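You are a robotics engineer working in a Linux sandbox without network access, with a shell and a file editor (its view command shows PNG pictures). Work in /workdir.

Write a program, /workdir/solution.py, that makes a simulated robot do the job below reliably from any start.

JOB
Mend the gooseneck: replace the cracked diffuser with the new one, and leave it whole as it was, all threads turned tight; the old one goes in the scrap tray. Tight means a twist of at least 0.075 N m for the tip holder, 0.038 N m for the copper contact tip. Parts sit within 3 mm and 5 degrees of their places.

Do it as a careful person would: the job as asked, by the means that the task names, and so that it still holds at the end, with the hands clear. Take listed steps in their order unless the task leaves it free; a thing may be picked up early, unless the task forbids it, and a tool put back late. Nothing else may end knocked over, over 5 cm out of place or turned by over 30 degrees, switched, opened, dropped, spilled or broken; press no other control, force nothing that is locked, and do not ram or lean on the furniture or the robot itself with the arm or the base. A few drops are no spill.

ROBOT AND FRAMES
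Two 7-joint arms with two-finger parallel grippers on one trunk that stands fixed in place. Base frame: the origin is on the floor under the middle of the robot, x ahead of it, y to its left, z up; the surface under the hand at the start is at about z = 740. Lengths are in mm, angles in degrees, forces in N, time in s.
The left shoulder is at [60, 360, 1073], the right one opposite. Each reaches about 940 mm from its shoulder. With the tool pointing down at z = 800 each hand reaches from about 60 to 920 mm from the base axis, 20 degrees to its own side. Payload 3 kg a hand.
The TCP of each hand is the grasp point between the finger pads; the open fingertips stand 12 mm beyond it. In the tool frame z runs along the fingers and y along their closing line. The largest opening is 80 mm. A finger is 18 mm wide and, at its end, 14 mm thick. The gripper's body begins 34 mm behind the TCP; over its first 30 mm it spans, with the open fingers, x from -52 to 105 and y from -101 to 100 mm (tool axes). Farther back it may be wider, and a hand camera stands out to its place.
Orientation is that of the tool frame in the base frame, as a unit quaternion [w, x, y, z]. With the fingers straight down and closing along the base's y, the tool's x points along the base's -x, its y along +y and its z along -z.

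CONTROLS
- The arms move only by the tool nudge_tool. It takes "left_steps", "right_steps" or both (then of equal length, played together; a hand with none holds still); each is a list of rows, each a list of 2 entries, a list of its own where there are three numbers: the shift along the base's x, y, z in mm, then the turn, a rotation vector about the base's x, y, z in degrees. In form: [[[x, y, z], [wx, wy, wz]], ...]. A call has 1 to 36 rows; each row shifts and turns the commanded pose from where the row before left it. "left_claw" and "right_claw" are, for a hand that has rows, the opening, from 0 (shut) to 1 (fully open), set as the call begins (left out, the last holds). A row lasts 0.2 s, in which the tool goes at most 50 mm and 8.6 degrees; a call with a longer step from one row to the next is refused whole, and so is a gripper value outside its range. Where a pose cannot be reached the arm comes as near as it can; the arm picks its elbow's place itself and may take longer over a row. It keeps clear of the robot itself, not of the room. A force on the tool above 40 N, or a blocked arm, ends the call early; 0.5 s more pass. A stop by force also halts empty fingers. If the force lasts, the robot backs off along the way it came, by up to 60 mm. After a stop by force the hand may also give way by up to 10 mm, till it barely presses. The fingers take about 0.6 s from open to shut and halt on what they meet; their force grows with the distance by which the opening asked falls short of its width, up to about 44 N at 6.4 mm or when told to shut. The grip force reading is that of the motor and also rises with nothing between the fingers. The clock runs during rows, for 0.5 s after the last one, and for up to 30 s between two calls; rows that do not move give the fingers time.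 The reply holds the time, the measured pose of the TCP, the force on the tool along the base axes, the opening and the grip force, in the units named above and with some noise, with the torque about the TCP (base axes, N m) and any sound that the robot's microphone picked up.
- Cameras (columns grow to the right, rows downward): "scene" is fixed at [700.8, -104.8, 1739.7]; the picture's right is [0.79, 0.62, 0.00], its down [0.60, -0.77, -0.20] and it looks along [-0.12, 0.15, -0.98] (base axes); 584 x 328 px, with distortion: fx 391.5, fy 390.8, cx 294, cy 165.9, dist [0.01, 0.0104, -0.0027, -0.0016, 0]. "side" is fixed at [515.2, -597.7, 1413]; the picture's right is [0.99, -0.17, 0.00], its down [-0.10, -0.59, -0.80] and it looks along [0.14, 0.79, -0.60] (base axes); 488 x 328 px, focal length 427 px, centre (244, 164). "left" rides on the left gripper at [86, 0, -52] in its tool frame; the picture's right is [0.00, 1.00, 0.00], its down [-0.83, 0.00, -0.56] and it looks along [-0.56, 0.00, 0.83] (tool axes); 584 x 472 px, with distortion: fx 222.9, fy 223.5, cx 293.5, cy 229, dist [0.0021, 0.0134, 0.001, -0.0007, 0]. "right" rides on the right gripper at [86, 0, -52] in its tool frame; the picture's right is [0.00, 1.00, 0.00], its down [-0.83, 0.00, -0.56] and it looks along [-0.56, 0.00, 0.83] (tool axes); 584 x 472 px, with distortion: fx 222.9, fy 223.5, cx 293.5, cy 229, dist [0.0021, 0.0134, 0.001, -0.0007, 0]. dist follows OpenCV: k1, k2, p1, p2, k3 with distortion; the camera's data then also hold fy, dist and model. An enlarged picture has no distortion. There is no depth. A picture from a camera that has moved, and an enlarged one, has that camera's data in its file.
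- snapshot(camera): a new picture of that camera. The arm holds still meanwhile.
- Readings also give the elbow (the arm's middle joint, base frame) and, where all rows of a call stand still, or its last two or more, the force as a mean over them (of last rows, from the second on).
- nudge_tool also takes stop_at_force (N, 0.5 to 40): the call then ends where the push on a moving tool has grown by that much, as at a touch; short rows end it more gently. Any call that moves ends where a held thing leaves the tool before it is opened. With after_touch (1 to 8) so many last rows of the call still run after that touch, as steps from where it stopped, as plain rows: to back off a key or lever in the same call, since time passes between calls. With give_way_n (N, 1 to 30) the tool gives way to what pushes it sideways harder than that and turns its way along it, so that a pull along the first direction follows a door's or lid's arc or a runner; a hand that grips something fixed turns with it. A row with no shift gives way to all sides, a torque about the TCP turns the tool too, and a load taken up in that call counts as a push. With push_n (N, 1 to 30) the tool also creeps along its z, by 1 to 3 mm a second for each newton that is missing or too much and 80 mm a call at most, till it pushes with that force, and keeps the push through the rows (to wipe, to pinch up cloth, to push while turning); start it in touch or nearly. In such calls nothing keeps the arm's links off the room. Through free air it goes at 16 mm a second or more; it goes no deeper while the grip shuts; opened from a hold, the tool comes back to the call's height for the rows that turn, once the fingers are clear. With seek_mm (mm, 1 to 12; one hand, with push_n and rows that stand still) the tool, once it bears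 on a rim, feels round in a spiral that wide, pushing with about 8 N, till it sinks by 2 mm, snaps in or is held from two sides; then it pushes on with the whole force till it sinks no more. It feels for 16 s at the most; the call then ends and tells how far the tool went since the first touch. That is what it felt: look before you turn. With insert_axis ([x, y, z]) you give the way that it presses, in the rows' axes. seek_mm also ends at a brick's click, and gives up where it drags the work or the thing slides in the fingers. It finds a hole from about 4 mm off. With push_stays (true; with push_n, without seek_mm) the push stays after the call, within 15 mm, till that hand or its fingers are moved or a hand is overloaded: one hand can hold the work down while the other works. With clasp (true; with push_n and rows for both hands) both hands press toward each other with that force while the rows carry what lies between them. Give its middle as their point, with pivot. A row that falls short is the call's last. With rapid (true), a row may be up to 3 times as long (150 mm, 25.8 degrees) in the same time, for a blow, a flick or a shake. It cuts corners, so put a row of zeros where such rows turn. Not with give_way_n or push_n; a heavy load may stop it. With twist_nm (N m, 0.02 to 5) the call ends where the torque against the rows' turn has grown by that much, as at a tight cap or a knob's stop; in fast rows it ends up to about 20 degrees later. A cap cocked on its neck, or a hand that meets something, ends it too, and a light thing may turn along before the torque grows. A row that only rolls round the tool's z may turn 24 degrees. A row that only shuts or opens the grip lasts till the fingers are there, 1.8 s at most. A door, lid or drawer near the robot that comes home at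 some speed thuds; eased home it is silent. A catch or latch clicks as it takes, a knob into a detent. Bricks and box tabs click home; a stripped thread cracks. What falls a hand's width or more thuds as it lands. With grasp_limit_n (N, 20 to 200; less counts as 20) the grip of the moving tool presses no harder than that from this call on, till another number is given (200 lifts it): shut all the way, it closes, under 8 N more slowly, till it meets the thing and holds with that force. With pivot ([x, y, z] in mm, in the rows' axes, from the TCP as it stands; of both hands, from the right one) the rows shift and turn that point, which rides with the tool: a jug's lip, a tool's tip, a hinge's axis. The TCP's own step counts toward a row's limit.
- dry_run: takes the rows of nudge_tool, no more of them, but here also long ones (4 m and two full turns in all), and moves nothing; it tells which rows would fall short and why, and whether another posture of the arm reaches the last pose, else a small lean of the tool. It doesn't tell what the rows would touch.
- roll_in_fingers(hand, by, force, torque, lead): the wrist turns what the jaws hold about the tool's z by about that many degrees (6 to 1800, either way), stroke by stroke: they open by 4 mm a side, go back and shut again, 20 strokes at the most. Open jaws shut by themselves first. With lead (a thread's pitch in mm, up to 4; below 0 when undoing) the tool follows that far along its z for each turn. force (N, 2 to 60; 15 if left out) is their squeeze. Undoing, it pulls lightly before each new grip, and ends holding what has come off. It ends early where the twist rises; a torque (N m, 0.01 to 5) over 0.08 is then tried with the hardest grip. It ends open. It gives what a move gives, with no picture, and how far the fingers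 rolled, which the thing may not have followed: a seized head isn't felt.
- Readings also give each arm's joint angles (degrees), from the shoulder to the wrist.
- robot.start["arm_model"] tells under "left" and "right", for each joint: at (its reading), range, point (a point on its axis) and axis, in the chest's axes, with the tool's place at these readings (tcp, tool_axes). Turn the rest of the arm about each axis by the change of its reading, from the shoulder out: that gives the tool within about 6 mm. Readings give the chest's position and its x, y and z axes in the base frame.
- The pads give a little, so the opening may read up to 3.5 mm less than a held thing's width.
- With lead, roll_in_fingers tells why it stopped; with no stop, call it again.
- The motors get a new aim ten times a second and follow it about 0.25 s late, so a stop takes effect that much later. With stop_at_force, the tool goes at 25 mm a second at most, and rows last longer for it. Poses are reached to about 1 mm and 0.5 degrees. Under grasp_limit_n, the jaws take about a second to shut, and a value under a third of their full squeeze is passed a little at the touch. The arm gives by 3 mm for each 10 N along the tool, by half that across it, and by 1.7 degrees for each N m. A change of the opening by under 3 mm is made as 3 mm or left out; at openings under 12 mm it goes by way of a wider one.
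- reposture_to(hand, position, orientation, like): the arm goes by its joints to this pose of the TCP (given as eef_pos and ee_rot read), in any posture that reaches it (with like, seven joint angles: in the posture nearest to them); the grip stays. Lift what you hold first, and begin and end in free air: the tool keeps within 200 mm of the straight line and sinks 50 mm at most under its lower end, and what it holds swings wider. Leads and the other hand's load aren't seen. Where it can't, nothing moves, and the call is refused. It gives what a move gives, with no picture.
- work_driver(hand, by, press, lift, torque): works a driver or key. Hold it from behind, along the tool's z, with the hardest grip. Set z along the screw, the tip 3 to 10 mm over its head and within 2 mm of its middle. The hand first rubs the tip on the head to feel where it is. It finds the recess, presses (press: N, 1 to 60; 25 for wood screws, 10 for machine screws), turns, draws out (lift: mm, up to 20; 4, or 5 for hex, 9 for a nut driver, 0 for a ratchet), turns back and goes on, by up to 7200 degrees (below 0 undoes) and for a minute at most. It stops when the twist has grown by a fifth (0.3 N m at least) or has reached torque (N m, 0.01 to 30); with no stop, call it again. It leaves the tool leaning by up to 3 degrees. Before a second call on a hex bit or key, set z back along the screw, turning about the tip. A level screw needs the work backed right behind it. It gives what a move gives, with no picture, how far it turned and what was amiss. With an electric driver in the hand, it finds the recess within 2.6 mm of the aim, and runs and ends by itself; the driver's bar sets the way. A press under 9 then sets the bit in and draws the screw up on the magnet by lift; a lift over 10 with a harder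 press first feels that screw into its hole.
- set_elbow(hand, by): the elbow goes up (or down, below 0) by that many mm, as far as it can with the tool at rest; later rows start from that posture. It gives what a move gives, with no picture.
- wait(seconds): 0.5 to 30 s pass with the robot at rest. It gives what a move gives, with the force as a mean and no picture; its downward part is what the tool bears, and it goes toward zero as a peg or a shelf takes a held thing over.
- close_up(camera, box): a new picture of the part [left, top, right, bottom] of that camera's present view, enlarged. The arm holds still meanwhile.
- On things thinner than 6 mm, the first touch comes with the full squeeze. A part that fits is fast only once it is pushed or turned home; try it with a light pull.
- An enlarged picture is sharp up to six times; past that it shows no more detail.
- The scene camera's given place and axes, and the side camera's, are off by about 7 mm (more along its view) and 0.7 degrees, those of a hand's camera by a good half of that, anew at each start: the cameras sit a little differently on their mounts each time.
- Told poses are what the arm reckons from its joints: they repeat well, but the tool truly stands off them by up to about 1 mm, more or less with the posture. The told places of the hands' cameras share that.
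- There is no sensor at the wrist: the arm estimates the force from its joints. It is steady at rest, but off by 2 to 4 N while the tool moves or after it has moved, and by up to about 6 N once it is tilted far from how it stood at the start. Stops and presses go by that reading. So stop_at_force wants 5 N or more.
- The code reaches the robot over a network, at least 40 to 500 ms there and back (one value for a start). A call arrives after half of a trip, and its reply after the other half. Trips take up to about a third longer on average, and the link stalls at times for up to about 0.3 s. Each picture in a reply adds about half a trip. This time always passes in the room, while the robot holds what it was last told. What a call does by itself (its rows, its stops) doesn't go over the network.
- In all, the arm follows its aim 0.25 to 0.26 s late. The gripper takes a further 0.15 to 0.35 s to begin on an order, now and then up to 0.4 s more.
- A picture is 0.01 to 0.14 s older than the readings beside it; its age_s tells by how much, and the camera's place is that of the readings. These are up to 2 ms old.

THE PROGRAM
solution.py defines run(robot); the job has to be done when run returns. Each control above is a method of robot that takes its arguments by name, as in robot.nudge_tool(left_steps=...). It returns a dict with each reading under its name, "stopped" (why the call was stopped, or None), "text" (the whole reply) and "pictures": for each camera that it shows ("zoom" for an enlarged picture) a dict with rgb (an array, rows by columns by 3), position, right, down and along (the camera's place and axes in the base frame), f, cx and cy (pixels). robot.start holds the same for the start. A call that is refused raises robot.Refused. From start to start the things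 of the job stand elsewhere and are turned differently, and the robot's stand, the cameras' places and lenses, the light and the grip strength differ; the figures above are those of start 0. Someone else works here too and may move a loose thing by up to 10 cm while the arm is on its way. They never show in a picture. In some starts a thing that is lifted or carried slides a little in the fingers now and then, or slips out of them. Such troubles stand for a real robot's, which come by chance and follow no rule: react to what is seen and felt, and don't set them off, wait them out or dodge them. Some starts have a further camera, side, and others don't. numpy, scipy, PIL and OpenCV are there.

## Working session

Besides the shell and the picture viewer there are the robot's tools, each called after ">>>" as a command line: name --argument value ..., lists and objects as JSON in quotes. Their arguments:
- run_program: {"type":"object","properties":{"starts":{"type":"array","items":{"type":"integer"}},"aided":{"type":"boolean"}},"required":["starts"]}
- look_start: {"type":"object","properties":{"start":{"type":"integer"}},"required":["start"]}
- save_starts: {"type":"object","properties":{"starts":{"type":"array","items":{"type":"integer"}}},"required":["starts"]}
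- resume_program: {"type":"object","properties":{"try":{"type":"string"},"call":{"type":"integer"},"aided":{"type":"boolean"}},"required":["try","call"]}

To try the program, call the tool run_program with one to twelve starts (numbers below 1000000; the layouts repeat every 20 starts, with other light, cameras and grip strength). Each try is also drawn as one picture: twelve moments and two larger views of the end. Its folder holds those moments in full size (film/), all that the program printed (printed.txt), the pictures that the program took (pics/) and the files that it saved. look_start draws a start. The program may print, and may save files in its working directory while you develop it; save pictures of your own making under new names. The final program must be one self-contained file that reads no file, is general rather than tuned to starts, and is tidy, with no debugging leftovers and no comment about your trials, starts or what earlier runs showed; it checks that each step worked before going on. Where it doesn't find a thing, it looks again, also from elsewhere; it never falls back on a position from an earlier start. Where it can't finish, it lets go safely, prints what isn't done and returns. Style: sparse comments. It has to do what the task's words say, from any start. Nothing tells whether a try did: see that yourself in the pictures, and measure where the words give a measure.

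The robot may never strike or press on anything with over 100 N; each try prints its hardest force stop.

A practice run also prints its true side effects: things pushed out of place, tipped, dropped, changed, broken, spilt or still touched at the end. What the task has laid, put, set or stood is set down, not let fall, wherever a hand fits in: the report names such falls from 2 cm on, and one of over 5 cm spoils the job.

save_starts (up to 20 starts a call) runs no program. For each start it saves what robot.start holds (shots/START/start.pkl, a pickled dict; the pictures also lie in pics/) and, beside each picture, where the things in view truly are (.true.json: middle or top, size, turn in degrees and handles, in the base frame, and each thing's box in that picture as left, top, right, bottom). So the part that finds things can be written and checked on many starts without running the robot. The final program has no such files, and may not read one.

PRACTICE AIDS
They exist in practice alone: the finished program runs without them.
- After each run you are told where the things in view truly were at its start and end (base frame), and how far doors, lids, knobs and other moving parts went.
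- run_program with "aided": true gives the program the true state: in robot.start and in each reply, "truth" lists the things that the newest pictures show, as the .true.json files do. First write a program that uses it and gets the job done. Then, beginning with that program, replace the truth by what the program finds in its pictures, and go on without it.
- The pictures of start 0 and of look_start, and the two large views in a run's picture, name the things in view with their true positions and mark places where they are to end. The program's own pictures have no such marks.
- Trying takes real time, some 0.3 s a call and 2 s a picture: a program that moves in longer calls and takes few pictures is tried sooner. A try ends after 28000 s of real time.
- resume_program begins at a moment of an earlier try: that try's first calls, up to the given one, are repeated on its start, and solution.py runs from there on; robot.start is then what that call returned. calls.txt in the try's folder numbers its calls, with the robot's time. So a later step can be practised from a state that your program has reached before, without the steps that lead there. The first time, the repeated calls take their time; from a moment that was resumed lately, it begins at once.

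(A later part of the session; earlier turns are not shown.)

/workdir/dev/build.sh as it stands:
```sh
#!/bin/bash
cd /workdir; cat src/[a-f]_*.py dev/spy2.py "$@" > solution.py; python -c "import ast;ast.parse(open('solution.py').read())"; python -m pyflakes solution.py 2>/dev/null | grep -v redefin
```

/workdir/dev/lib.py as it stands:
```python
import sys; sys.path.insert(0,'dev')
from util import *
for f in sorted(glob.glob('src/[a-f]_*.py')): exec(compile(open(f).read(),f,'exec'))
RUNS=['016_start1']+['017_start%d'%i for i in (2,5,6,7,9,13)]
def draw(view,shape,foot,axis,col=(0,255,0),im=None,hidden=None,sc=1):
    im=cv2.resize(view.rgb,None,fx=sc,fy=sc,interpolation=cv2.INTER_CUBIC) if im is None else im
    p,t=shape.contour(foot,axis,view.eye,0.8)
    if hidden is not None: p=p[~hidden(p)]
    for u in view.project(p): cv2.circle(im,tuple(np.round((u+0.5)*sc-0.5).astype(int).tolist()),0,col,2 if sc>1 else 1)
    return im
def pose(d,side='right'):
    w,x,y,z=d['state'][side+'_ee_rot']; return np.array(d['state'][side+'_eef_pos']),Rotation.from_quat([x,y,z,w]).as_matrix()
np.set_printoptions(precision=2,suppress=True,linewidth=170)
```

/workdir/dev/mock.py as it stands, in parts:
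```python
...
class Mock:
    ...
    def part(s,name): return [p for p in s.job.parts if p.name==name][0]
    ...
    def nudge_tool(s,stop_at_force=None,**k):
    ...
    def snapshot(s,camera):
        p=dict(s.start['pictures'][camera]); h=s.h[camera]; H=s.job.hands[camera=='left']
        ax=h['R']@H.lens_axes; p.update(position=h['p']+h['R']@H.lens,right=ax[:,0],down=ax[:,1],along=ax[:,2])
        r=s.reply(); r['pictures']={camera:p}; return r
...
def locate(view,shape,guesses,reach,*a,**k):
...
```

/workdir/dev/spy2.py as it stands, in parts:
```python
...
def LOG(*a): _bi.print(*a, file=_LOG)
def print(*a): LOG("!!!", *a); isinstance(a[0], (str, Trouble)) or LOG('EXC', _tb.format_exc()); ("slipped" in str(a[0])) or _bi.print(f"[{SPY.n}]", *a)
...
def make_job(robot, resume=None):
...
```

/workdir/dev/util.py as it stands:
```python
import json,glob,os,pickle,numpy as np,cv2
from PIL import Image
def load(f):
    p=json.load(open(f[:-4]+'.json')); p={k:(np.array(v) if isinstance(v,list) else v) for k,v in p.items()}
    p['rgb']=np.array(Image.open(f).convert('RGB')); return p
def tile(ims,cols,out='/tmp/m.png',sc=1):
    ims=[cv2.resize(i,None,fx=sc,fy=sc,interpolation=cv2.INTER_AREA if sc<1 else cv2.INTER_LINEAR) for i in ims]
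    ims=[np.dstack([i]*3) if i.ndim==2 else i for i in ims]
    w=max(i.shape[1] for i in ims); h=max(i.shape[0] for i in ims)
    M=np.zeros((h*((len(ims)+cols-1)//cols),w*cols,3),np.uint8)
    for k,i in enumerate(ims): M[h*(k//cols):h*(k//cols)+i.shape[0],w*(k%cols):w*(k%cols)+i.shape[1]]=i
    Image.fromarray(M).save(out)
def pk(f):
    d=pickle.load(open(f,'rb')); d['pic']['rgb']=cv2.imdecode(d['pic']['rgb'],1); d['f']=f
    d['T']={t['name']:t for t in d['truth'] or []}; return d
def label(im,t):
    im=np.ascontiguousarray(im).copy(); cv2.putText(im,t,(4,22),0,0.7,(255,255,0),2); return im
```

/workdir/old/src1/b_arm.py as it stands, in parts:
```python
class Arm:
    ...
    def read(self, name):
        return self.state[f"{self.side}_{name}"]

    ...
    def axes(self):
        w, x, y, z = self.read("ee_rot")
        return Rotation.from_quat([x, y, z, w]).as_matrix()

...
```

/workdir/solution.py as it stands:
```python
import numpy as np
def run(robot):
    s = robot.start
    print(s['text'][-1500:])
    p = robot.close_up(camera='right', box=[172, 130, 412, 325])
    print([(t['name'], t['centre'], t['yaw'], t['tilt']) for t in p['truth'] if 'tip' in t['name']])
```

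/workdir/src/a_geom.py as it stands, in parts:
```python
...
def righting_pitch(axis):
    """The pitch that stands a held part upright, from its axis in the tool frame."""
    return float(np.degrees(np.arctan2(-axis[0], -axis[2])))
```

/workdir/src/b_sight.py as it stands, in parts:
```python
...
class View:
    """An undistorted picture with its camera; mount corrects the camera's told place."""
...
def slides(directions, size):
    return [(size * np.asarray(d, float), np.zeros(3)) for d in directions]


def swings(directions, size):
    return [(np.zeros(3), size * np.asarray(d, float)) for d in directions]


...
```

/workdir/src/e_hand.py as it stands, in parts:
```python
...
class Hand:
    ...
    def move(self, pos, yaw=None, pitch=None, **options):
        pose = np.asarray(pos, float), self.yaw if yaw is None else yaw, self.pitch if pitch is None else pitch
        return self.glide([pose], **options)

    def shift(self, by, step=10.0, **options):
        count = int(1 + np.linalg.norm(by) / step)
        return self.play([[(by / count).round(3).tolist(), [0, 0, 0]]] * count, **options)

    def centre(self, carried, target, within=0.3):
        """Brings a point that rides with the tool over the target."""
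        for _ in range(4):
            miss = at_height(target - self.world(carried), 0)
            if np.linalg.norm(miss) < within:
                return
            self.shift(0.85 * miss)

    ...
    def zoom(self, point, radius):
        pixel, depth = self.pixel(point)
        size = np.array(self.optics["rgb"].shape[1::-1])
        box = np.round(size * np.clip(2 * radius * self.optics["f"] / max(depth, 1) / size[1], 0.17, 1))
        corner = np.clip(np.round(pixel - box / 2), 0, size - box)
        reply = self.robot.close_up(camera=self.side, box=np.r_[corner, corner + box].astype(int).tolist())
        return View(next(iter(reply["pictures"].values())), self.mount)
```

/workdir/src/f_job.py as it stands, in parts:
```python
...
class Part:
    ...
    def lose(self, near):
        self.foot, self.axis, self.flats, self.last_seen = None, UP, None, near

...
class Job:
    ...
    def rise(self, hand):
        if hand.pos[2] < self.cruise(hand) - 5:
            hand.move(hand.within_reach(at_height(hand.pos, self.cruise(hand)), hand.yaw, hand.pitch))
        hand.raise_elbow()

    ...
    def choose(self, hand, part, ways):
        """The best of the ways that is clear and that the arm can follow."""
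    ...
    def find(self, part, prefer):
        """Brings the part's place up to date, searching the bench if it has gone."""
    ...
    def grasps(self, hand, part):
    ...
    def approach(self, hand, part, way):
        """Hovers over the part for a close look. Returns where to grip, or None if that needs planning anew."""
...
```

```bash
cd /workdir && dev/build.sh 2>&1 | tail -1; python - <<'EOF'
import sys; sys.path.insert(0,'dev')
exec(open('dev/lib.py').read())
for n in (203,205,208):
    p=load(f'runs/038_start100/pics/{n}_zoom.png'); print(n,p['position'],p['along'],p['f'])
tile([load(f'runs/038_start100/pics/{n}_zoom.png')['rgb'] for n in (203,205,208)]+[load(f)['rgb'] for f in glob.glob('runs/039_start100/pics/*zoom.png')],2)
EOF
```

```text
203 [ 747.   -60.7 1000.6] [-0.56  0.   -0.83] 589.9
205 [747.8 -61.2 962.3] [-0.56  0.   -0.83] 577.3
208 [749.1 -60.5 954.5] [-0.56  0.01 -0.83] 577.3
```

>>> run_program --starts '[100]' --aided true

```text
start 100: the program ran to its end; ended at 878 s after 396 calls; force stops 0; side effects: none; picture: runs/042_start100/film.png
truly, at the start (base frame, mm): new diffuser middle [707.0, -142.0, 752.0], turned 175.0 degrees; copper contact tip middle [660.0, -60.0, 906.0], turned -90.0 degrees; copper gas nozzle middle [660.0, -60.0, 879.0], turned -90.0 degrees; scrap tray inside top [680.0, 210.0, 744.0], turned -90.0 degrees; scrap tray middle [680.0, 210.0, 755.0], turned -90.0 degrees
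truly, at the end (base frame, mm): new diffuser middle [660.0, -60.0, 867.0], turned 95.0 degrees; tip holder middle [660.0, -60.0, 888.0], turned 160.0 degrees; copper contact tip middle [660.0, -60.0, 906.0], turned 160.0 degrees; copper gas nozzle middle [596.0, -259.0, 753.0], turned 48.0 degrees; cracked diffuser middle [680.0, 210.0, 756.0], turned -90.0 degrees; scrap tray inside top [680.0, 210.0, 744.0], turned -90.0 degrees
[396] Not done: push the nozzle home; see that the cracked diffuser lies in the tray.
```

View /tmp/m.png

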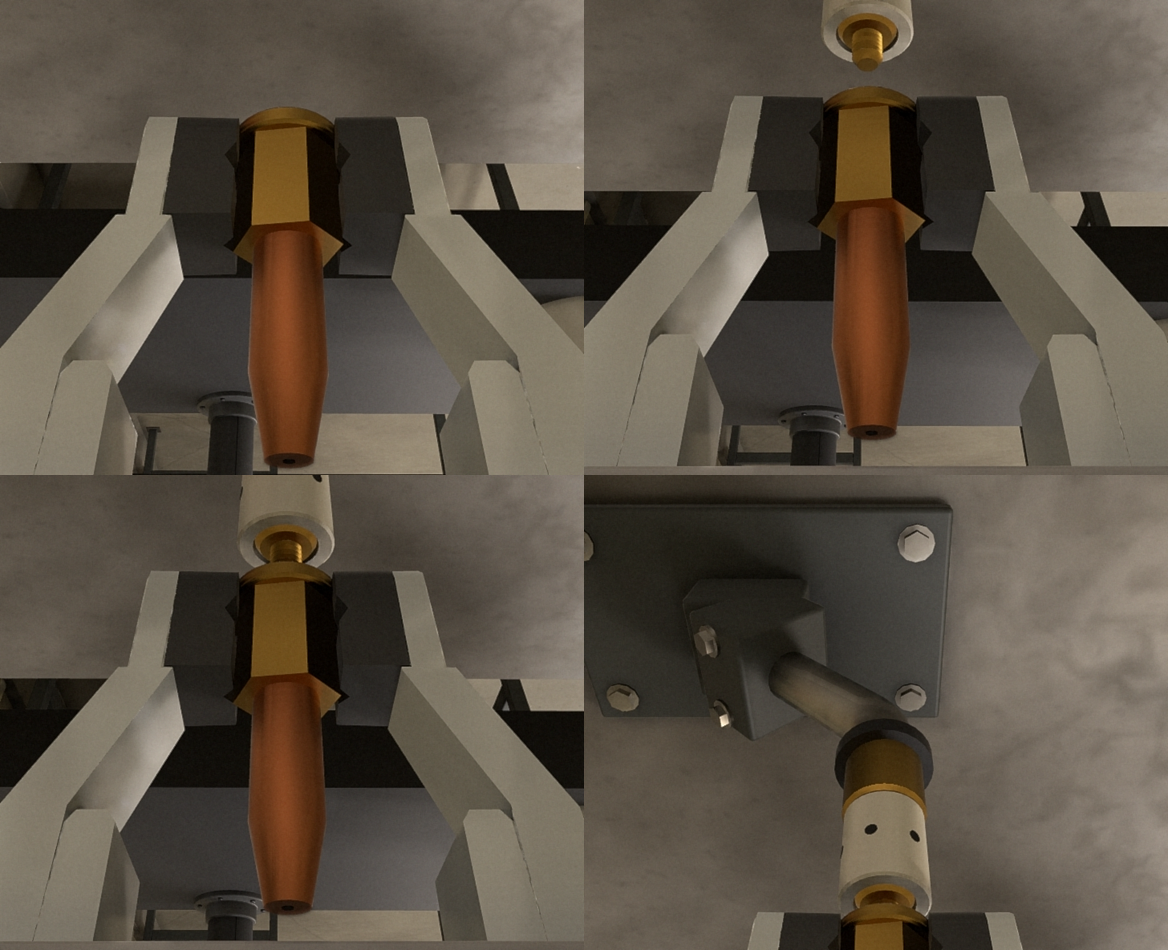

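```bash
cd /workdir && cat dev/lg.sh; grep -n "!!!\|STEP" runs/042_start100/log.txt | cut -c1-150 | head -60; grep "HELD tip" runs/042_start100/log.txt | cut -c1-200;  grep CAL runs/042_start100/log.txt
```

```text
#!/bin/bash
# usage: lg.sh run from to  : compact log between call numbers
awk -v a=$2 -v b=$3 '{ if (match($0,/^  [0-9]+ /)) n=$1+0; if (n>=a && n<=b) print }' /workdir/runs/$1/log.txt | grep -v -e ' dry every' -e '^      fit@' | sed -e 's/np.float64//g; s/array//g; s/nudg //; s/the commanded pose is now the measured one//; s/  */ /g; s/\([0-9]\.[0-9][0-9]\)[0-9]*/\1/g; s/tint \[[^]]*\]//; s/stopped in row/row/; s/(right hand)//; s/(left hand)//' | cut -c1-${4:-170}
1:=== STEP 0 <lambda>
9:=== STEP 6 <lambda>
26:=== STEP 21 <lambda>
41:=== STEP 34 <lambda>
44:=== STEP 36 ['take off the nozzle']
75:=== STEP 62 ['unscrew the tip holder']
105:=== STEP 87 ['put the cracked diffuser in the scrap tray']
139:=== STEP 115 ['fit the new diffuser']
172:=== STEP 138 ['screw the tip holder tight']
210:=== STEP 167 ['tighten the contact tip']
222:=== STEP 177 ['push the nozzle home']
240:!!! the nozzle slipped out of the fingers
263:!!! the nozzle slipped out of the fingers
284:!!! the nozzle slipped out of the fingers
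306:!!! the nozzle slipped out of the fingers
337:!!! the nozzle slipped out of the fingers
357:!!! the nozzle slipped out of the fingers
381:!!! the nozzle slipped out of the fingers
430:!!! the nozzle slipped out of the fingers
457:!!! the nozzle slipped out of the fingers
493:!!! the nozzle slipped out of the fingers
494:=== STEP 395 withdraw
496:=== STEP 396 withdraw
497:!!! Not done: push the nozzle home; see that the cracked diffuser lies in the tray.
      HELD tip holder True [-0.69 -0.86 17.78] lean -0.8 foot-post [-148.28  -49.09  191.51]  TRUE [511.0, -109.0, 941.0] tilt 1
      HELD tip holder True [-0.24 -0.05 17.79] lean 0.3 foot-post [  0.36  -1.21 191.81]  TRUE [662.0, -61.0, 941.0] tilt 0
      HELD tip holder True [-0.26  0.31 18.16] lean 0.3 foot-post [ -0.06   0.83 154.94]  TRUE [661.0, -59.0, 905.0] tilt 0
      HELD tip holder True [-0.48  0.12 17.88] lean 0.1 foot-post [  0.22   0.12 148.92]  TRUE [661.0, -60.0, 899.0] tilt 1
      CAL right [660.47 -60.24   0.  ] [-1.33 -2.42  2.19  0.84  0.16  0.06] floor 740.40
      CAL left [661.27 -59.36   0.  ] [-2.22  0.59  0.62  0.2  -0.17 -0.07] floor 740.40
```

```bash
cd /workdir && dev/lg.sh 042_start100 177 290 200
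```

```text
 178 t502 r [660.3, -60.3, 1004.8] y-21.6 p0.1 F[0.4, 1.1, 1.7] w38.8 g0 
 179 t504 r _claw=1.0 [565.3, -263.7, 1004.9] y10.9 p0.0 F[0.4, 0.7, 0.0] w80.0 g0 
 REC nozzle True 0.90  foot_h 0.6 TRUE [585.0, -260.0, 782.0] tilt 0
 WAY right nozzle ((1.35), ([ 584.37, -260.2 , 799.04]), 10, 0, 49.7, ([0., 0., 0.]))
 182 t506 r _claw=0.62 [584.4, -260.3, 1005.4] y9.8 p-0.0 F[-0.8, 0.6, 1.3] w50.0 g0 
 183 t508 r [584.3, -259.7, 853.9] y10.3 p-0.2 F[1.4, 0.3, 1.2] w50.0 g0 
 REC nozzle True 0.90  foot_h -0.3 TRUE [585.0, -260.0, 782.0] tilt 0
 185 t511 r force=8.0 [586.2, -260.6, 806.8] y10.3 p-0.3 F[1.5, 1.6, 1.0] w50.0 g0 
 186 t512 r force=8.0 [586.2, -260.6, 798.4] y10.3 p-0.3 F[-0.4, -0.2, 1.6] w50.0 g0 
 187 t514 r _claw=0.0 [586.1, -260.6, 798.6] y10.3 p-0.3 F[-0.4, 0.1, 1.8] w25.6 g39 
 188 t516 r [586.1, -260.9, 818.2] y10.3 p-0.3 F[2.2, 1.0, -0.4] w25.6 g39 
 189 t518 r [585.8, -261.1, 1026.4] y10.3 p-0.1 F[1.5, 1.1, -0.2] w25.6 g39 
 190 t520 r [651.6, -84.0, 1027.3] y0.9 p0.1 F[-0.2, -0.8, 1.7] w0.0 g27 heard: thud | row 6 : the held thing left the tool; 
 191 t521 wait r conds=0.5 [651.7, -83.9, 1026.8] y0.9 p0.1 F[0.9, 0.9, -0.8] w0.0 g27 
!!! the nozzle slipped out of the fingers
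 192 t524 wait r conds=2.0 [651.7, -83.9, 1026.8] y0.9 p0.1 F[0.9, 0.8, -0.8] w0.0 g28 
 193 t525 r _claw=1.0 [660.7, -60.2, 1005.7] y0.0 p-0.1 F[-1.9, -0.3, 0.5] w80.0 g0 
 REC nozzle False 0.30  foot_h 102.5 TRUE [602.0, -230.0, 753.0] tilt 90
 195 t528 r _claw=1.0 [633.3, -92.5, 1100.4] y25.0 p0.2 F[1.3, 0.8, 1.4] w80.0 g0 
 REC nozzle True 0.93  foot_h 13.0 TRUE [602.0, -230.0, 753.0] tilt 90
 198 t530 r _claw=1.0 [580.6, -233.7, 1005.5] y13.7 p0.0 F[0.2, 1.9, 2.3] w80.0 g0 
 REC nozzle True 0.89  foot_h 13.0 TRUE [602.0, -230.0, 753.0] tilt 90
 WAY right nozzle ((23.83), ([ 597.82, -239.11, 756.85]), 70.34, 32, (49.76), ([0., 0., 0.]))
 201 t535 r _claw=0.62 [598.7, -239.3, 1006.4] y70.3 p31.8 F[-0.1, -0.3, 0.8] w50.0 g0 
 202 t538 r [597.1, -239.1, 793.1] y70.1 p32.1 F[-0.3, 0.1, 2.7] w50.0 g0 
 REC nozzle True 0.87  foot_h 13.2 TRUE [602.0, -230.0, 753.0] tilt 90
 204 t540 r force=8.0 [599.2, -239.1, 765.8] y70.1 p32.1 F[1.5, 1.4, 1.8] w50.0 g0 
 205 t541 r force=8.0 [598.7, -238.9, 757.4] y70.1 p32.1 F[-0.7, 0.2, 0.8] w50.0 g0 
 206 t543 r _claw=0.0 [598.7, -238.9, 757.6] y70.1 p32.1 F[-0.8, 0.1, 1.6] w25.2 g40 
 207 t545 r [598.7, -239.1, 777.1] y70.1 p32.0 F[1.0, -0.5, -2.1] w25.2 g39 
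 208 t546 r [598.9, -239.1, 874.3] y70.1 p32.0 F[0.9, -0.1, 1.1] w0.0 g28 row 4 : the held thing left the tool; 
 209 t548 wait r conds=0.5 [598.9, -239.0, 874.2] y70.0 p32.1 F[-1.6, 1.1, -0.4] w0.0 g27 
!!! the nozzle slipped out of the fingers
 210 t549 r [599.3, -239.4, 1005.4] y70.0 p32.1 F[-0.1, -0.2, 1.1] w0.0 g28 
 211 t552 wait r conds=2.0 [599.3, -239.3, 1005.0] y70.0 p32.1 F[-0.1, -0.2, 1.1] w0.0 g28 
 212 t556 r _claw=1.0 [579.1, -242.7, 1100.6] y12.4 p0.1 F[0.0, 1.9, 0.8] w79.6 g0 
 REC nozzle True 0.90  foot_h 13.3 TRUE [598.0, -225.0, 753.0] tilt 90
 215 t559 r _claw=1.0 [575.8, -230.7, 1005.4] y14.3 p-0.2 F[1.2, 2.4, 1.3] w79.6 g0 
 REC nozzle True 0.90  foot_h 13.0 TRUE [598.0, -225.0, 753.0] tilt 90
 WAY right nozzle ((25.14), ([ 592.88, -234.53, 755.92]), 65.14, 16, (49.76), ([0., 0., 0.]))
 218 t563 r _claw=0.62 [593.6, -234.7, 1005.7] y65.3 p15.9 F[0.2, 1.7, 0.4] w49.6 g0 
 219 t565 r [593.0, -234.8, 794.1] y65.4 p16.2 F[0.6, 0.7, 1.9] w49.6 g0 
 REC nozzle True 0.84  foot_h 12.6 TRUE [598.0, -225.0, 753.0] tilt 90
 221 t568 r force=8.0 [593.8, -234.0, 764.3] y65.4 p16.2 F[1.4, 1.4, 2.2] w49.6 g0 
 222 t569 r force=8.0 [593.9, -233.8, 755.8] y65.4 p16.2 F[-0.8, 0.7, 0.9] w49.6 g0 
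 223 t571 r _claw=0.0 [594.0, -233.8, 755.8] y65.4 p16.2 F[-0.9, 0.5, 0.8] w25.2 g39 
 224 t573 r [594.3, -233.8, 775.1] y65.4 p16.2 F[-0.4, 1.4, -0.7] w25.2 g39 
 225 t574 r [593.8, -233.8, 894.8] y65.4 p16.2 F[-0.1, 0.9, 0.3] w0.0 g30 row 4 : the held thing left the tool; 
 226 t576 wait r conds=0.5 [593.9, -233.8, 894.8] y65.4 p16.2 F[-0.2, 0.9, 0.1] w0.0 g30 
!!! the nozzle slipped out of the fingers
 227 t577 r [594.0, -234.1, 1005.8] y65.4 p16.2 F[0.5, 1.7, 0.7] w0.0 g31 
 228 t580 wait r conds=2.0 [593.9, -234.0, 1005.5] y65.4 p16.2 F[0.4, 1.8, 0.7] w0.0 g31 
 229 t584 r _claw=1.0 [574.5, -238.2, 1100.0] y13.6 p0.2 F[0.0, 0.6, -0.1] w80.0 g0 
 REC nozzle True 0.89  foot_h 13.1 TRUE [603.0, -238.0, 753.0] tilt 90
 232 t586 r _claw=1.0 [581.1, -242.9, 1005.3] y12.6 p0.0 F[1.8, 0.8, 3.4] w80.0 g0 
 REC nozzle True 0.90  foot_h 13.0 TRUE [603.0, -238.0, 753.0] tilt 90
 WAY right nozzle ((23.89), ([ 598.35, -247.47, 756.85]), 68.04, 32, (49.76), ([0., 0., 0.]))
 235 t591 r _claw=0.62 [598.6, -246.9, 1005.3] y67.9 p31.7 F[-1.9, -0.5, 1.6] w50.0 g0 
 236 t593 r [597.9, -247.3, 794.5] y68.0 p32.0 F[0.8, 0.7, 0.4] w50.0 g0 
 REC nozzle True 0.86  foot_h 13.5 TRUE [603.0, -238.0, 753.0] tilt 90
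 238 t596 r force=8.0 [600.3, -247.5, 766.1] y68.0 p32.3 F[-0.5, -0.8, 1.3] w50.0 g0 
 239 t596 r [600.2, -247.5, 766.3] y68.0 p32.3 F[-0.5, -0.9, 1.3] w50.0 g0 
 240 t597 r [599.9, -246.8, 766.1] y68.1 p32.3 F[0.3, -1.3, 2.1] w50.0 g0 
 241 t599 r force=8.0 [599.8, -247.2, 757.9] y68.0 p32.3 F[0.2, 1.4, 0.9] w50.0 g0 
 242 t601 r _claw=0.0 [599.0, -246.3, 757.3] y68.0 p32.1 F[-0.3, 0.7, 0.8] w25.2 g39 
 243 t603 r [600.5, -247.3, 781.1] y68.0 p32.2 F[0.4, 0.3, 0.5] w0.0 g29 row 6 : the held thing left the tool; 
 244 t604 wait r conds=0.5 [600.4, -247.4, 781.1] y67.9 p32.2 F[0.3, 0.3, 0.6] w0.0 g29 
!!! the nozzle slipped out of the fingers
 245 t606 r [600.5, -247.6, 1005.7] y67.7 p32.2 F[-0.8, -1.0, 0.4] w0.0 g30 
 246 t609 wait r conds=2.0 [600.5, -247.5, 1005.5] y67.7 p32.2 F[-0.6, -1.0, 0.0] w0.0 g29 
 247 t613 r _claw=1.0 [581.2, -251.7, 1100.0] y12.0 p0.1 F[0.0, 1.1, 0.6] w80.0 g0 
 REC nozzle True 0.89  foot_h 13.0 TRUE [605.0, -237.0, 753.0] tilt 90
 250 t616 r _claw=1.0 [583.4, -240.7, 1005.9] y12.7 p0.1 F[1.3, 1.6, 1.1] w80.0 g0 
 REC nozzle True 0.89  foot_h 12.7 TRUE [605.0, -237.0, 753.0] tilt 90
 WAY right nozzle ((25.08), ([ 600.32, -246.09, 755.92]), 67.42, 16, (49.76), ([0., 0., 0.]))
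 253 t620 r _claw=0.62 [599.6, -247.1, 1004.5] y67.6 p15.9 F[1.4, -0.2, -0.1] w49.8 g0 
 254 t622 r [601.3, -245.9, 794.6] y67.2 p16.1 F[0.6, 0.1, 1.1] w49.8 g0 
 REC nozzle True 0.84  foot_h 11.9 TRUE [605.0, -237.0, 753.0] tilt 90
 256 t624 r force=8.0 [601.2, -244.9, 764.1] y67.2 p16.2 F[-0.6, 0.4, 2.0] w49.8 g0 
 257 t625 r [601.1, -245.0, 764.2] y67.2 p16.2 F[-0.6, 0.4, 2.0] w49.8 g0 
 258 t626 r [601.6, -246.3, 764.2] y67.2 p16.2 F[-1.5, 0.7, 1.6] w49.8 g0 
 259 t627 r [600.9, -245.0, 764.0] y67.2 p16.2 F[-0.7, 0.7, 1.1] w49.8 g0 
 260 t628 r [602.5, -245.6, 764.4] y67.2 p16.2 F[-0.4, 0.7, 1.0] w49.8 g0 
 261 t629 r force=8.0 [602.2, -245.4, 755.1] y67.2 p16.2 F[-0.4, 1.3, 1.0] w49.8 g0 
 262 t631 r _claw=0.0 [602.2, -245.3, 755.1] y67.2 p16.2 F[-0.4, 1.4, 1.1] w24.8 g39 
 263 t633 r [601.5, -245.5, 775.0] y67.2 p16.1 F[0.1, 1.2, -0.9] w24.8 g39 
 264 t635 r [601.8, -245.5, 1025.9] y67.2 p16.1 F[0.3, 0.3, -1.3] w24.8 g39 
 265 t639 r [585.7, -259.7, 1026.9] y10.4 p0.1 F[0.1, 0.5, 0.0] w24.8 g39 
 HELD nozzle True [-49.39 -0.38 17.26] lean -73.5 foot-post [ -26.09 -190.94 269.33] TRUE [594.0, -258.0, 1022.0] tilt 74
 WAY right nozzle ((-1.65), ([ 586.09, -262.07, 793.51]), -80, (-70.0), 42.8, ([0., 0., 0.]))
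 269 t645 r [586.3, -261.9, 1028.2] y-80.5 p-55.4 F[0.6, 0.5, 1.2] w0.0 g29 heard: thud, thud, thud | row 23 : the held thing left the tool; 
 270 t646 wait r conds=0.5 [586.7, -262.3, 1028.2] y-80.3 p-55.4 F[0.5, 0.2, -1.2] w0.0 g29 
!!! the nozzle slipped out of the fingers
 271 t649 wait r conds=2.0 [586.6, -262.3, 1028.2] y-80.3 p-55.4 F[0.5, 0.2, -1.3] w0.0 g29 
 272 t654 r _claw=1.0 [566.8, -265.7, 1099.8] y10.9 p0.3 F[0.8, 2.4, 0.5] w79.8 g0 
 REC nozzle True 0.86  foot_h 12.9 TRUE [554.0, -31.0, 753.0] tilt 90
 275 t658 r _claw=1.0 [536.3, -41.3, 1006.1] y33.7 p-0.1 F[1.6, 1.2, 0.7] w79.8 g0 
 REC nozzle True 0.92  foot_h 13.0 TRUE [554.0, -31.0, 753.0] tilt 90
 WAY right nozzle ((141.96), ([549.23, -8.06, 756.38]), 99.62, -52, (49.76), ([0., 0., 0.]))
 278 t663 r _claw=0.62 [548.9, -9.0, 1004.9] y99.5 p-51.9 F[-1.0, 3.0, -1.1] w49.8 g0 
 279 t672 r force=8.0 [549.2, -7.9, 794.6] y99.5 p-52.2 F[-1.3, 3.5, 1.1] w49.8 g0 
 REC nozzle True 0.88  foot_h 12.0 TRUE [554.0, -31.0, 753.0] tilt 90
 281 t675 r force=8.0 [549.9, -7.7, 763.0] y99.5 p-52.3 F[-0.5, 2.5, 0.4] w49.8 g0 
 282 t676 r force=8.0 [549.8, -7.8, 756.1] y99.4 p-52.2 F[-1.9, 3.9, 0.4] w49.8 g0 
 283 t678 r _claw=0.0 [550.1, -7.8, 756.8] y99.4 p-52.2 F[-1.6, 3.5, 1.2] w25.6 g40 
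 284 t680 r [549.7, -7.7, 776.1] y99.5 p-52.2 F[-1.4, 2.4, -1.3] w25.6 g39 
 285 t682 r [549.8, -7.3, 1026.6] y99.5 p-52.1 F[-0.9, 1.2, 0.3] w0.0 g26 heard: thud | row 8 : the held thing left the tool; 
 286 t683 wait r conds=0.5 [549.7, -7.4, 1026.5] y99.4 p-52.2 F[-0.6, 1.7, 0.1] w0.0 g26 
!!! the nozzle slipped out of the fingers
 287 t686 wait r conds=2.0 [549.7, -7.4, 1026.5] y99.4 p-52.2 F[-0.6, 1.7, 0.1] w0.0 g27 
 288 t690 r _claw=1.0 [533.5, -18.6, 1100.3] y35.9 p0.2 F[0.7, 1.1, 1.0] w80.0 g0 
 REC nozzle True 0.86  foot_h 11.7 TRUE [517.0, 229.0, 753.0] tilt 90
```

```bash
cd /workdir && cat > dev/slips.py <<'EOF'
import sys,re,glob,numpy as np
for run in sorted(glob.glob(sys.argv[1])):
    try: L=open(run+'/log.txt').read().split('\n')
    except: continue
    out=[]; cur=None; way=None; tilt=None; real=0
    for l in L:
        m=re.match(r'\s+REC (.*) True .* tilt (\d+)',l)
        if m: tilt=int(m.group(2))
        m=re.match(r'\s+WAY \w+ ([a-z ]+) \(',l)
        if m and cur is None: way=m.group(1)
        m=re.match(r'  (\d+) t(\d+) (\w+) ([lr]) (.*?)\[([^\]]*)\] y(\S+) p(\S+) .* w([\d.]+) g(\d+)(.*)',l)
        if 'DROP' in l or 'drop' in l:
            if cur: cur['emu']=1
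        if not m: continue
        n,t,pos,w,rest=int(m[1]),int(m[2]),np.array(eval(m[6])),float(m[9]),m[11]
        if cur is None:
            if ('_claw=0.0 ' in m[5] or 'come off' in rest) and w>8 and way: cur=dict(n=n,t=t,part=way,lying=(tilt or 0)>30,pos=pos,path=0,hand=m[4],p=float(m[8]),z=pos[2]); way=None
        elif m[4]==cur['hand']:
            cur['path']+=np.linalg.norm(pos-cur['pos']); cur['pos']=pos
            slip='left the tool' in rest or (w<4)
            if slip or '_claw=' in m[5] or m[3]=='roll':
                s=f"{cur['part'].split()[0][:3]}{'L' if cur['lying'] else 'S'}{t-cur['t']}"+('!' if slip and not cur.get('emu') else 'e' if slip else '')
                real+=slip and not cur.get('emu')
                out.append(s); cur=None
    if real or len(sys.argv)>2: print(run[5:],' '.join(out))
EOF
cat dev/drop.py; python dev/slips.py 'runs/0[234]*'
```

```text
import random as _rnd
_play, _take = Hand.play, Job.take
LEFT = None
def _taking(job, hand, part, tcp):
    global LEFT
    LEFT = RNG.uniform(30, 260) if DROPS[part.name] < 2 and sum(DROPS.values()) < 5 and RNG.random() < PDROP else None
    return _take(job, hand, part, tcp)
def _dropping(hand, rows, opening=None, touch=None):
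    global LEFT
    job, part = SPY.job, hand.holding
    if part and LEFT is not None and touch is None and opening is None:
        gone = np.cumsum([np.linalg.norm(r[0]) for r in rows])
        if gone[-1] > LEFT:
            k = int(np.argmax(gone > LEFT)); LEFT = None; DROPS[part.name] += 1
            if k: _play(hand, rows[:k])
            hand.holding = None; LOG('@@ DROP', part.name, hand.pos - at_height(job.post, job.floor))
            _play(hand, rows[k:k + 3], opening=hand.width + 6); part.lose(hand.pos)
            raise Trouble(f"the {part.name} slipped out of the fingers")
        LEFT -= gone[-1]
    return _play(hand, rows, opening, touch)
Hand.play, Job.take = _dropping, _taking
PDROP = 0.55
def run(robot):
    global RNG, DROPS
    RNG = _rnd.Random(int(robot.start['pictures']['left']['rgb'].sum())); job = make_job(robot); DROPS = {p.name: 0 for p in job.parts}; guarded(job, job.steps())
020_start2 nozS15 tipS19 craS15 newS20 newS17 newS4! newL17 newL44 newL18 newL3! newS22 tipS90 nozS26
022_start23 nozS4! nozS13! tipS4! craS16 newS25
022_start30 nozS14 tipS17 craS14 newS17 tipS3! tipL20 tipS87 nozS26
022_start37 nozS15 tipS80 craS16 newS18 tipS87 nozS5! nozL18 nozS28
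022_start38 nozS46 tipS17 craS14 newS18 tipS89 nozS3! nozL25 nozS26
022_start39 nozS14 tipS17 craS14 newS3!
026_start43 nozS17 tipS20 craS15 newS3! newL24 newS6 newL19 newS15 tipS91 nozS27
026_start44 nozS18 tipS3 tipS7! craS16 newS15 tipL2 tipL12 tipL6 tipL20 tipL6 tipL6 tipL6 tipL6 tipL6 tipL6
030_start44 nozS18 tipS3! craS17 newS5 newS4 newS19 tipL6 tipL4 tipL4 tipL23 tipL24 tipS87 nozS4 nozL26 nozS27
030_start54 nozS18 tipS19 craS18 craS5 craS16 newS4 newS22 tipS5 tipS6 tipS88 nozS3! nozL3! nozL23 nozS26
030_start56 nozS17 tipS6 craS7 craL19 newS5 newS5 newS30 newS18 tipL4! tipL22 tipL3! tipL4 tipL19 tipL19 tipL20 tipL19 tipL19 tipL20 tipL20 tipL20 tipL20 tipL20 tipL19 tipL19 tipL21 tipL20 tipL21 tipL22 tipL21 tipL21 tipL21 tipL3! tipL24 tipS89 nozS4! nozL24 nozS29
030_start57 nozS4 nozS17 tipS7 craS24 craL8 craL9 newS22 tipS84 nozS4 nozL4! nozL21 nozS24 craL6 craL18
031_start61 nozS22 tipS23 craS20 craS4! craL24 newS28 tipS99 nozS37
031_start63 nozS17 tipS19 craS15 newS3! newL20 newL20 newS21 tipS88 nozS6! nozL22 nozS28
031_start64 nozS20 tipS21 craS18 newS22 tipS93 nozS4! nozL30 nozS30
032_start77 nozS16 tipS18 craS15 newS19 tipS80 nozS3! nozS28
033_start56 nozS7 tipS20 craS16 newS15 tipS6 tipS92 nozL16! nozL4! nozL26 nozS4! nozL23 nozL24 nozS30
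033_start86 nozS9 tipS22 craS18 newS17 tipS95 nozS5 nozL4!
033_start89 nozS12! tipS8 craS16 newS5 newS7 newS21 tipS86 nozL24 nozS27
042_start100 nozS19 tipS20 craS16 newS18 tipS87 nozS6! nozL3! nozL3! nozL2! nozL14! nozL4! nozL9! nozL27 nozL3! nozL12! nozL7!
```

```bash
cd /workdir && cat > solution.py <<'EOF'
import numpy as np
def run(robot):
    def show(tag, r):
        p = robot.snapshot(camera='right')
        t = [t for t in p['truth'] if 'nozzle' in t['name']]
        print(tag, r['clock'], r['right_eef_pos'], r['right_grip_width'], r['right_force'], t and (np.round(np.array(t[0]['centre']) - r['right_eef_pos'], 1), t[0]['tilt'], t[0]['yaw']), r['stopped'])
        return r['right_grip_width'] > 4
    show('start', robot.start)
    for k in range(24):
        if not show('up', robot.nudge_tool(right_steps=[[[0, 0, 4], [0, 0, 0]]] * 3)): break
EOF
```

```text
(no output)
```

>>> resume_program --try "042_start100" --call 206 --aided true

```text
start 100: the program ran to its end; ended at 548 s after 7 calls; force stops 0; side effects: none; picture: runs/043_start100/film.png
truly, at the start (base frame, mm): new diffuser middle [707.0, -142.0, 752.0], turned 175.0 degrees; copper contact tip middle [660.0, -60.0, 906.0], turned -90.0 degrees; copper gas nozzle middle [660.0, -60.0, 879.0], turned -90.0 degrees; scrap tray inside top [680.0, 210.0, 744.0], turned -90.0 degrees; scrap tray middle [680.0, 210.0, 755.0], turned -90.0 degrees
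truly, at the end (base frame, mm): new diffuser middle [660.0, -60.0, 867.0], turned 95.0 degrees; tip holder middle [660.0, -60.0, 888.0], turned 160.0 degrees; copper contact tip middle [660.0, -60.0, 906.0], turned 160.0 degrees; copper gas nozzle middle [621.0, -229.0, 753.0], turned -21.0 degrees; cracked diffuser middle [680.0, 210.0, 756.0], turned -90.0 degrees; scrap tray inside top [680.0, 210.0, 744.0], turned -90.0 degrees; spare parts carton middle [840.0, -390.0, 755.0], turned -98.0 degrees; gooseneck leaflet middle [943.0, 47.0, 873.0], turned -86.0 degrees
start 543.0 [598.7, -239.0, 757.8] 25.2 [-0.8, 0.1, 1.6] (array([ 3.3,  9. , -4.8]), 90, 160.0) None
up 544.7 [598.6, -238.9, 769.2] 25.2 [-0.1, -0.1, -2.8] (array([ 3.4,  8.9, -4.2]), 90, 160.0) None
up 546.3 [598.6, -238.8, 781.2] 25.2 [0.6, -1.1, -1.4] (array([ 3.4,  9.8, -4.2]), 90, 160.0) None
up 548.0 [599.1, -239.2, 794.0] 0.0 [0.6, -0.8, -1.9] (array([ 20.9,  11.2, -41. ]), 90, -21.0) stopped in row 3 (right hand): the held thing left the tool; the commanded pose is now the measured one
```

```bash
cd /workdir && cat > dev/x6.py <<'EOF'
def run(robot):
    job = make_job(robot, ('042_start100', 177)); h = job.main; r = job.robot; part = job.nozzle
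    part.lose(np.array([602., -230, 753]))
    for k, (grip, pitch) in enumerate([(40, 0), (40, 0), (40, 0), (40,0), (52, 32), (52, 32), (52, 32), (52,32), (40, 0), (40, 0), (52, 0), (52, 0)]):
        try:
            job.find(part, h); part.side_grips = (grip,)
            way = job.choose(h, part, [w for w in job.grasps(h, part) if w.pitch == pitch])
            tcp = job.approach(h, part, way)
            if tcp is None: continue
            h.move(tcp + 8 * UP, step=5, touch=8); h.centre(np.zeros(3), tcp, 0.5); h.shift(UP * (tcp[2] - h.pos[2]), 4, touch=8); h.grip(0)
            z = h.pos[2]; h.holding = part; t0 = r.last['clock']; n = 0; f = part.foot
            try:
                h.shift(25 * UP, 5); n += 1
                for _ in range(5):
                    h.shift(15 * UP, 5); n += 1; h.shift(-15 * UP, 5); n += 1
                h.shift(-24 * UP, 5, touch=8); h.grip(50); _bi.print(k, grip, pitch, 'held')
            except Trouble:
                _bi.print(k, grip, pitch, 'slipped after', n, 'moves', round(r.last['clock'] - t0, 1))
            job.rise(h)
        except Exception as e: _bi.print('err', repr(e)); LOG(_tb.format_exc()); job.rise(h)
EOF
dev/build.sh dev/x6.py 2>&1 | tail -1
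```

```text
(no output)
```

>>> resume_program --try "042_start100" --call 192 --aided true

```text
start 100: the program ran to its end; ended at 759 s after 167 calls; force stops 0; side effects: none; picture: runs/044_start100/film.png
truly, at the start (base frame, mm): new diffuser middle [707.0, -142.0, 752.0], turned 175.0 degrees; copper contact tip middle [660.0, -60.0, 906.0], turned -90.0 degrees; copper gas nozzle middle [660.0, -60.0, 879.0], turned -90.0 degrees; scrap tray inside top [680.0, 210.0, 744.0], turned -90.0 degrees; scrap tray middle [680.0, 210.0, 755.0], turned -90.0 degrees
truly, at the end (base frame, mm): new diffuser middle [660.0, -60.0, 867.0], turned 95.0 degrees; tip holder middle [660.0, -60.0, 888.0], turned 160.0 degrees; copper contact tip middle [660.0, -60.0, 906.0], turned 160.0 degrees; copper gas nozzle middle [364.0, -123.0, 753.0], turned 159.0 degrees; cracked diffuser middle [680.0, 210.0, 756.0], turned -90.0 degrees; scrap tray inside top [680.0, 210.0, 744.0], turned -90.0 degrees
0 40 0 slipped after 1 moves 4.6
1 40 0 slipped after 1 moves 4.5
2 40 0 slipped after 0 moves 3.1
3 40 0 held
err AttributeError("'NoneType' object has no attribute 'tcp'")
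err AttributeError("'NoneType' object has no attribute 'tcp'")
err AttributeError("'NoneType' object has no attribute 'tcp'")
err AttributeError("'NoneType' object has no attribute 'tcp'")
8 40 0 held
9 40 0 held
10 52 0 slipped after 1 moves 4.9
err AttributeError("'NoneType' object has no attribute 'tcp'")
```

```bash
cd /workdir && cat > dev/slides.py <<'EOF'
import sys,re,glob,numpy as np
G={'nozzle':58,'tip holder':15.5,'cracked diffuser':16,'new diffuser':16}
for run in sorted(glob.glob(sys.argv[1])):
    L=open(run+'/log.txt').read().split('\n'); out=[]; first=False; tilt=0
    for l in L:
        m=re.match(r'\s+REC (.*) True .* tilt (\d+)',l)
        if m: tilt=int(m.group(2))
        if re.search(r'_claw=0.0 |come off',l): first=tilt<20
        if 'left the tool' in l and '@@' not in prev: out.append('!!'); first=False
        prev=l
        m=re.match(r'\s+HELD (.*) True \[([^\]]*)\] lean (\S+)',l)
        if m and first:
            f=[float(x) for x in m[2].split()]; first=False
            out.append(f"{m[1][:3]}({f[0]:.0f},{f[2]-G[m[1]]:.0f},{float(m[3]):.0f})")
    print(run[5:],' '.join(out).replace('-0,','0,').replace('-0)','0)'))
EOF
python dev/slides.py 'runs/042*'; python dev/slides.py 'runs/03[12]*'
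```

```text
042_start100 noz(-1,0,1) tip(-1,2,-1) cra(1,0,0) new(0,0,1) tip(0,2,0) !! !! !! !! !! !! !! !! !! !!
031_start60 noz(-1,0,0) tip(0,0,0) cra(0,1,0) new(0,0,0) tip(0,0,0) noz(0,0,0)
031_start61 noz(-1,0,1) tip(-1,2,0) cra(-1,1,1) !! new(1,0,0) tip(-1,3,0) noz(-1,0,0)
031_start62 noz(-1,1,0) tip(0,1,-1) cra(0,0,0) new(3,0,15) tip(1,0,0) noz(0,1,0)
031_start63 noz(-1,0,0) tip(-1,0,0) cra(-1,0,0) !! new(0,-1,0) tip(1,1,0) !! noz(-1,1,0)
031_start64 noz(0,0,1) tip(-1,2,0) cra(-1,0,0) new(0,0,0) tip(0,0,0) !! noz(1,1,0)
031_start65 noz(0,1,0) tip(0,1,0) cra(-1,0,0) new(0,-1,0) tip(0,0,0) noz(0,0,0)
031_start66 noz(1,12,0) tip(0,1,0) cra(0,15,0) new(0,0,0) tip(-1,0,1) noz(-1,1,0)
031_start67 noz(0,0,1) tip(-1,4,0) cra(0,0,0) new(1,0,1) tip(-1,0,1) noz(-1,0,1)
031_start68 noz(0,0,0) tip(0,2,0) cra(-1,0,0) new(0,-1,0) tip(-1,15,1) tip(0,3,0) noz(0,2,0)
031_start69 noz(0,0,0) tip(-1,2,0) cra(-1,0,0) new(-1,0,0) tip(0,1,0) noz(0,1,0)
031_start70 noz(-1,1,0) tip(-1,1,-1) cra(-1,0,0) new(0,1,0) tip(1,0,0) noz(1,1,0)
031_start71 noz(0,0,0) tip(0,4,0) cra(0,1,1) new(1,-1,0) tip(-1,0,0) noz(0,1,0)
032_start72 noz(1,8,2) tip(-1,1,0) cra(1,0,0) new(0,0,0) tip(1,1,0) noz(0,1,0)
032_start73 noz(0,1,0) tip(0,1,1) cra(-1,0,0) new(0,-1,0) tip(0,1,0) noz(0,1,0)
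032_start74 noz(1,1,0) tip(0,3,0) cra(0,0,0) cra(0,0,0) new(0,0,0) tip(1,0,0) noz(0,1,1)
032_start75 noz(1,1,0) tip(1,16,1) cra(0,0,0) cra(0,0,1) new(0,1,0) tip(-1,1,1) noz(0,1,0)
032_start76 noz(0,1,0) tip(0,0,0) cra(0,0,0) new(0,0,0) tip(0,1,0) noz(0,1,0)
032_start77 noz(0,1,0) tip(-1,2,-1) cra(0,13,1) new(0,0,0) tip(-1,3,1) !! noz(1,1,0)
032_start78 noz(-1,1,1) tip(-1,1,0) cra(0,1,0) new(-1,0,0) tip(0,-1,0) noz(0,0,0)
032_start79 noz(0,0,0) tip(0,1,0) cra(0,-1,0) new(0,0,0) tip(0,0,0) noz(0,1,0)
032_start80 noz(0,1,0) tip(0,0,0) cra(0,0,0) new(0,0,0) tip(1,1,1) noz(-1,0,0)
032_start81 noz(-1,0,0) tip(-1,0,0) cra(-1,0,0) cra(0,0,0) new(0,0,0) tip(0,0,0) noz(0,1,0)
032_start82 noz(0,0,0) tip(0,1,0) cra(-1,1,0) new(4,-1,15) tip(0,0,0) noz(0,0,0)
032_start83 noz(0,6,1) tip(-1,1,-1) cra(-2,0,0) new(0,0,0) tip(0,1,0) noz(0,1,0)
```

```bash
cd /workdir && cat > dev/t_100.py <<'EOF'
exec(open('dev/lib.py').read())
mount=np.array([-1.33,-2.42,2.19,0.84,0.16,0.06])
d=pk(sorted(glob.glob('runs/042_start100/d/00*_right.pk'))[0]); pos,axes=pose(d); v=View(d['pic']); lens=(v.told[0]-pos)@axes; lens_axes=axes.T@v.told[1]
ims=[]
for n in (203,205,208):
    v=View(load(f'runs/038_start100/pics/{n}_zoom.png'),mount); A=v.told[1]@lens_axes.T; P=v.told[0]-A@lens
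    def behind(points):
        x,y,z=((points-P)@A-[lens[0],0,lens[2]]).T
        return (np.abs(np.degrees(np.arctan2(-x,z))-57)<8)&(np.abs(y)>15.8/2-2.2)
    x,y,z=A.T; fr=slides([x,z],2)+slides([y],.7)+swings([y],3)+swings([x,z],.7)
    print(n,P)
    for f0 in ([0,0,15.5],[-1,0,12.6],[-2.5,0,16]):
        foot,axis=np.array(f0,float),np.array([0,0,-1.])
        for it in range(3):
            f,a,s=locate(v,HOLDER,[(P+A@foot,A@axis)],(1.7,3),fr,behind,False,8)
            foot,axis=(f-P)@A,a@A
            print('   ',f0,foot,'lean %.1f'%righting_pitch(axis),round(s,2))
        if f0[0]==0: ims.append(draw(v,HOLDER,f,a,hidden=behind,sc=2)[100:,300:900])
tile(ims,3,sc=0.8)
EOF
python dev/t_100.py
```

```text
203 [660.02 -60.41 948.25]
    [0, 0, 15.5] [-1.09 -0.38 12.76] lean 0.5 0.92
    [0, 0, 15.5] [-1.1  -0.36 12.75] lean 0.4 0.92
    [0, 0, 15.5] [-1.11 -0.36 12.76] lean 0.4 0.92
    [-1, 0, 12.6] [-1.09 -0.36 12.75] lean 0.4 0.91
    [-1, 0, 12.6] [-1.1  -0.36 12.75] lean 0.4 0.92
    [-1, 0, 12.6] [-1.11 -0.36 12.76] lean 0.4 0.92
    [-2.5, 0, 16] [-4.86 -0.14 13.22] lean -1.8 0.84
    [-2.5, 0, 16] [-1.11 -0.35 12.76] lean 0.4 0.91
    [-2.5, 0, 16] [-1.11 -0.36 12.76] lean 0.4 0.92
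205 [660.81 -60.84 909.96]
    [0, 0, 15.5] [-1.11 -0.34 12.71] lean 0.2 0.92
    [0, 0, 15.5] [-1.12 -0.33 12.72] lean 0.1 0.91
    [0, 0, 15.5] [-1.14 -0.33 12.73] lean 0.1 0.91
    [-1, 0, 12.6] [-1.11 -0.33 12.71] lean 0.2 0.91
    [-1, 0, 12.6] [-1.13 -0.33 12.72] lean 0.2 0.91
    [-1, 0, 12.6] [-1.14 -0.33 12.73] lean 0.1 0.91
    [-2.5, 0, 16] [-1.13 -0.34 12.73] lean 0.3 0.91
    [-2.5, 0, 16] [-1.13 -0.33 12.72] lean 0.1 0.91
    [-2.5, 0, 16] [-1.14 -0.33 12.73] lean 0.1 0.91
208 [662.11 -60.13 902.17]
    [0, 0, 15.5] [-1.07 -0.33 12.68] lean 0.1 0.89
    [0, 0, 15.5] [-1.09 -0.33 12.69] lean 0.1 0.9
    [0, 0, 15.5] [-1.1  -0.34 12.69] lean 0.1 0.9
    [-1, 0, 12.6] [-1.09 -0.34 12.69] lean 0.1 0.9
    [-1, 0, 12.6] [-1.09 -0.34 12.69] lean 0.1 0.9
    [-1, 0, 12.6] [-1.09 -0.33 12.69] lean 0.1 0.9
    [-2.5, 0, 16] [-1.12 -0.32 12.7 ] lean 0.1 0.89
    [-2.5, 0, 16] [-1.09 -0.33 12.69] lean 0.1 0.9
    [-2.5, 0, 16] [-1.1  -0.33 12.69] lean 0.1 0.9
```

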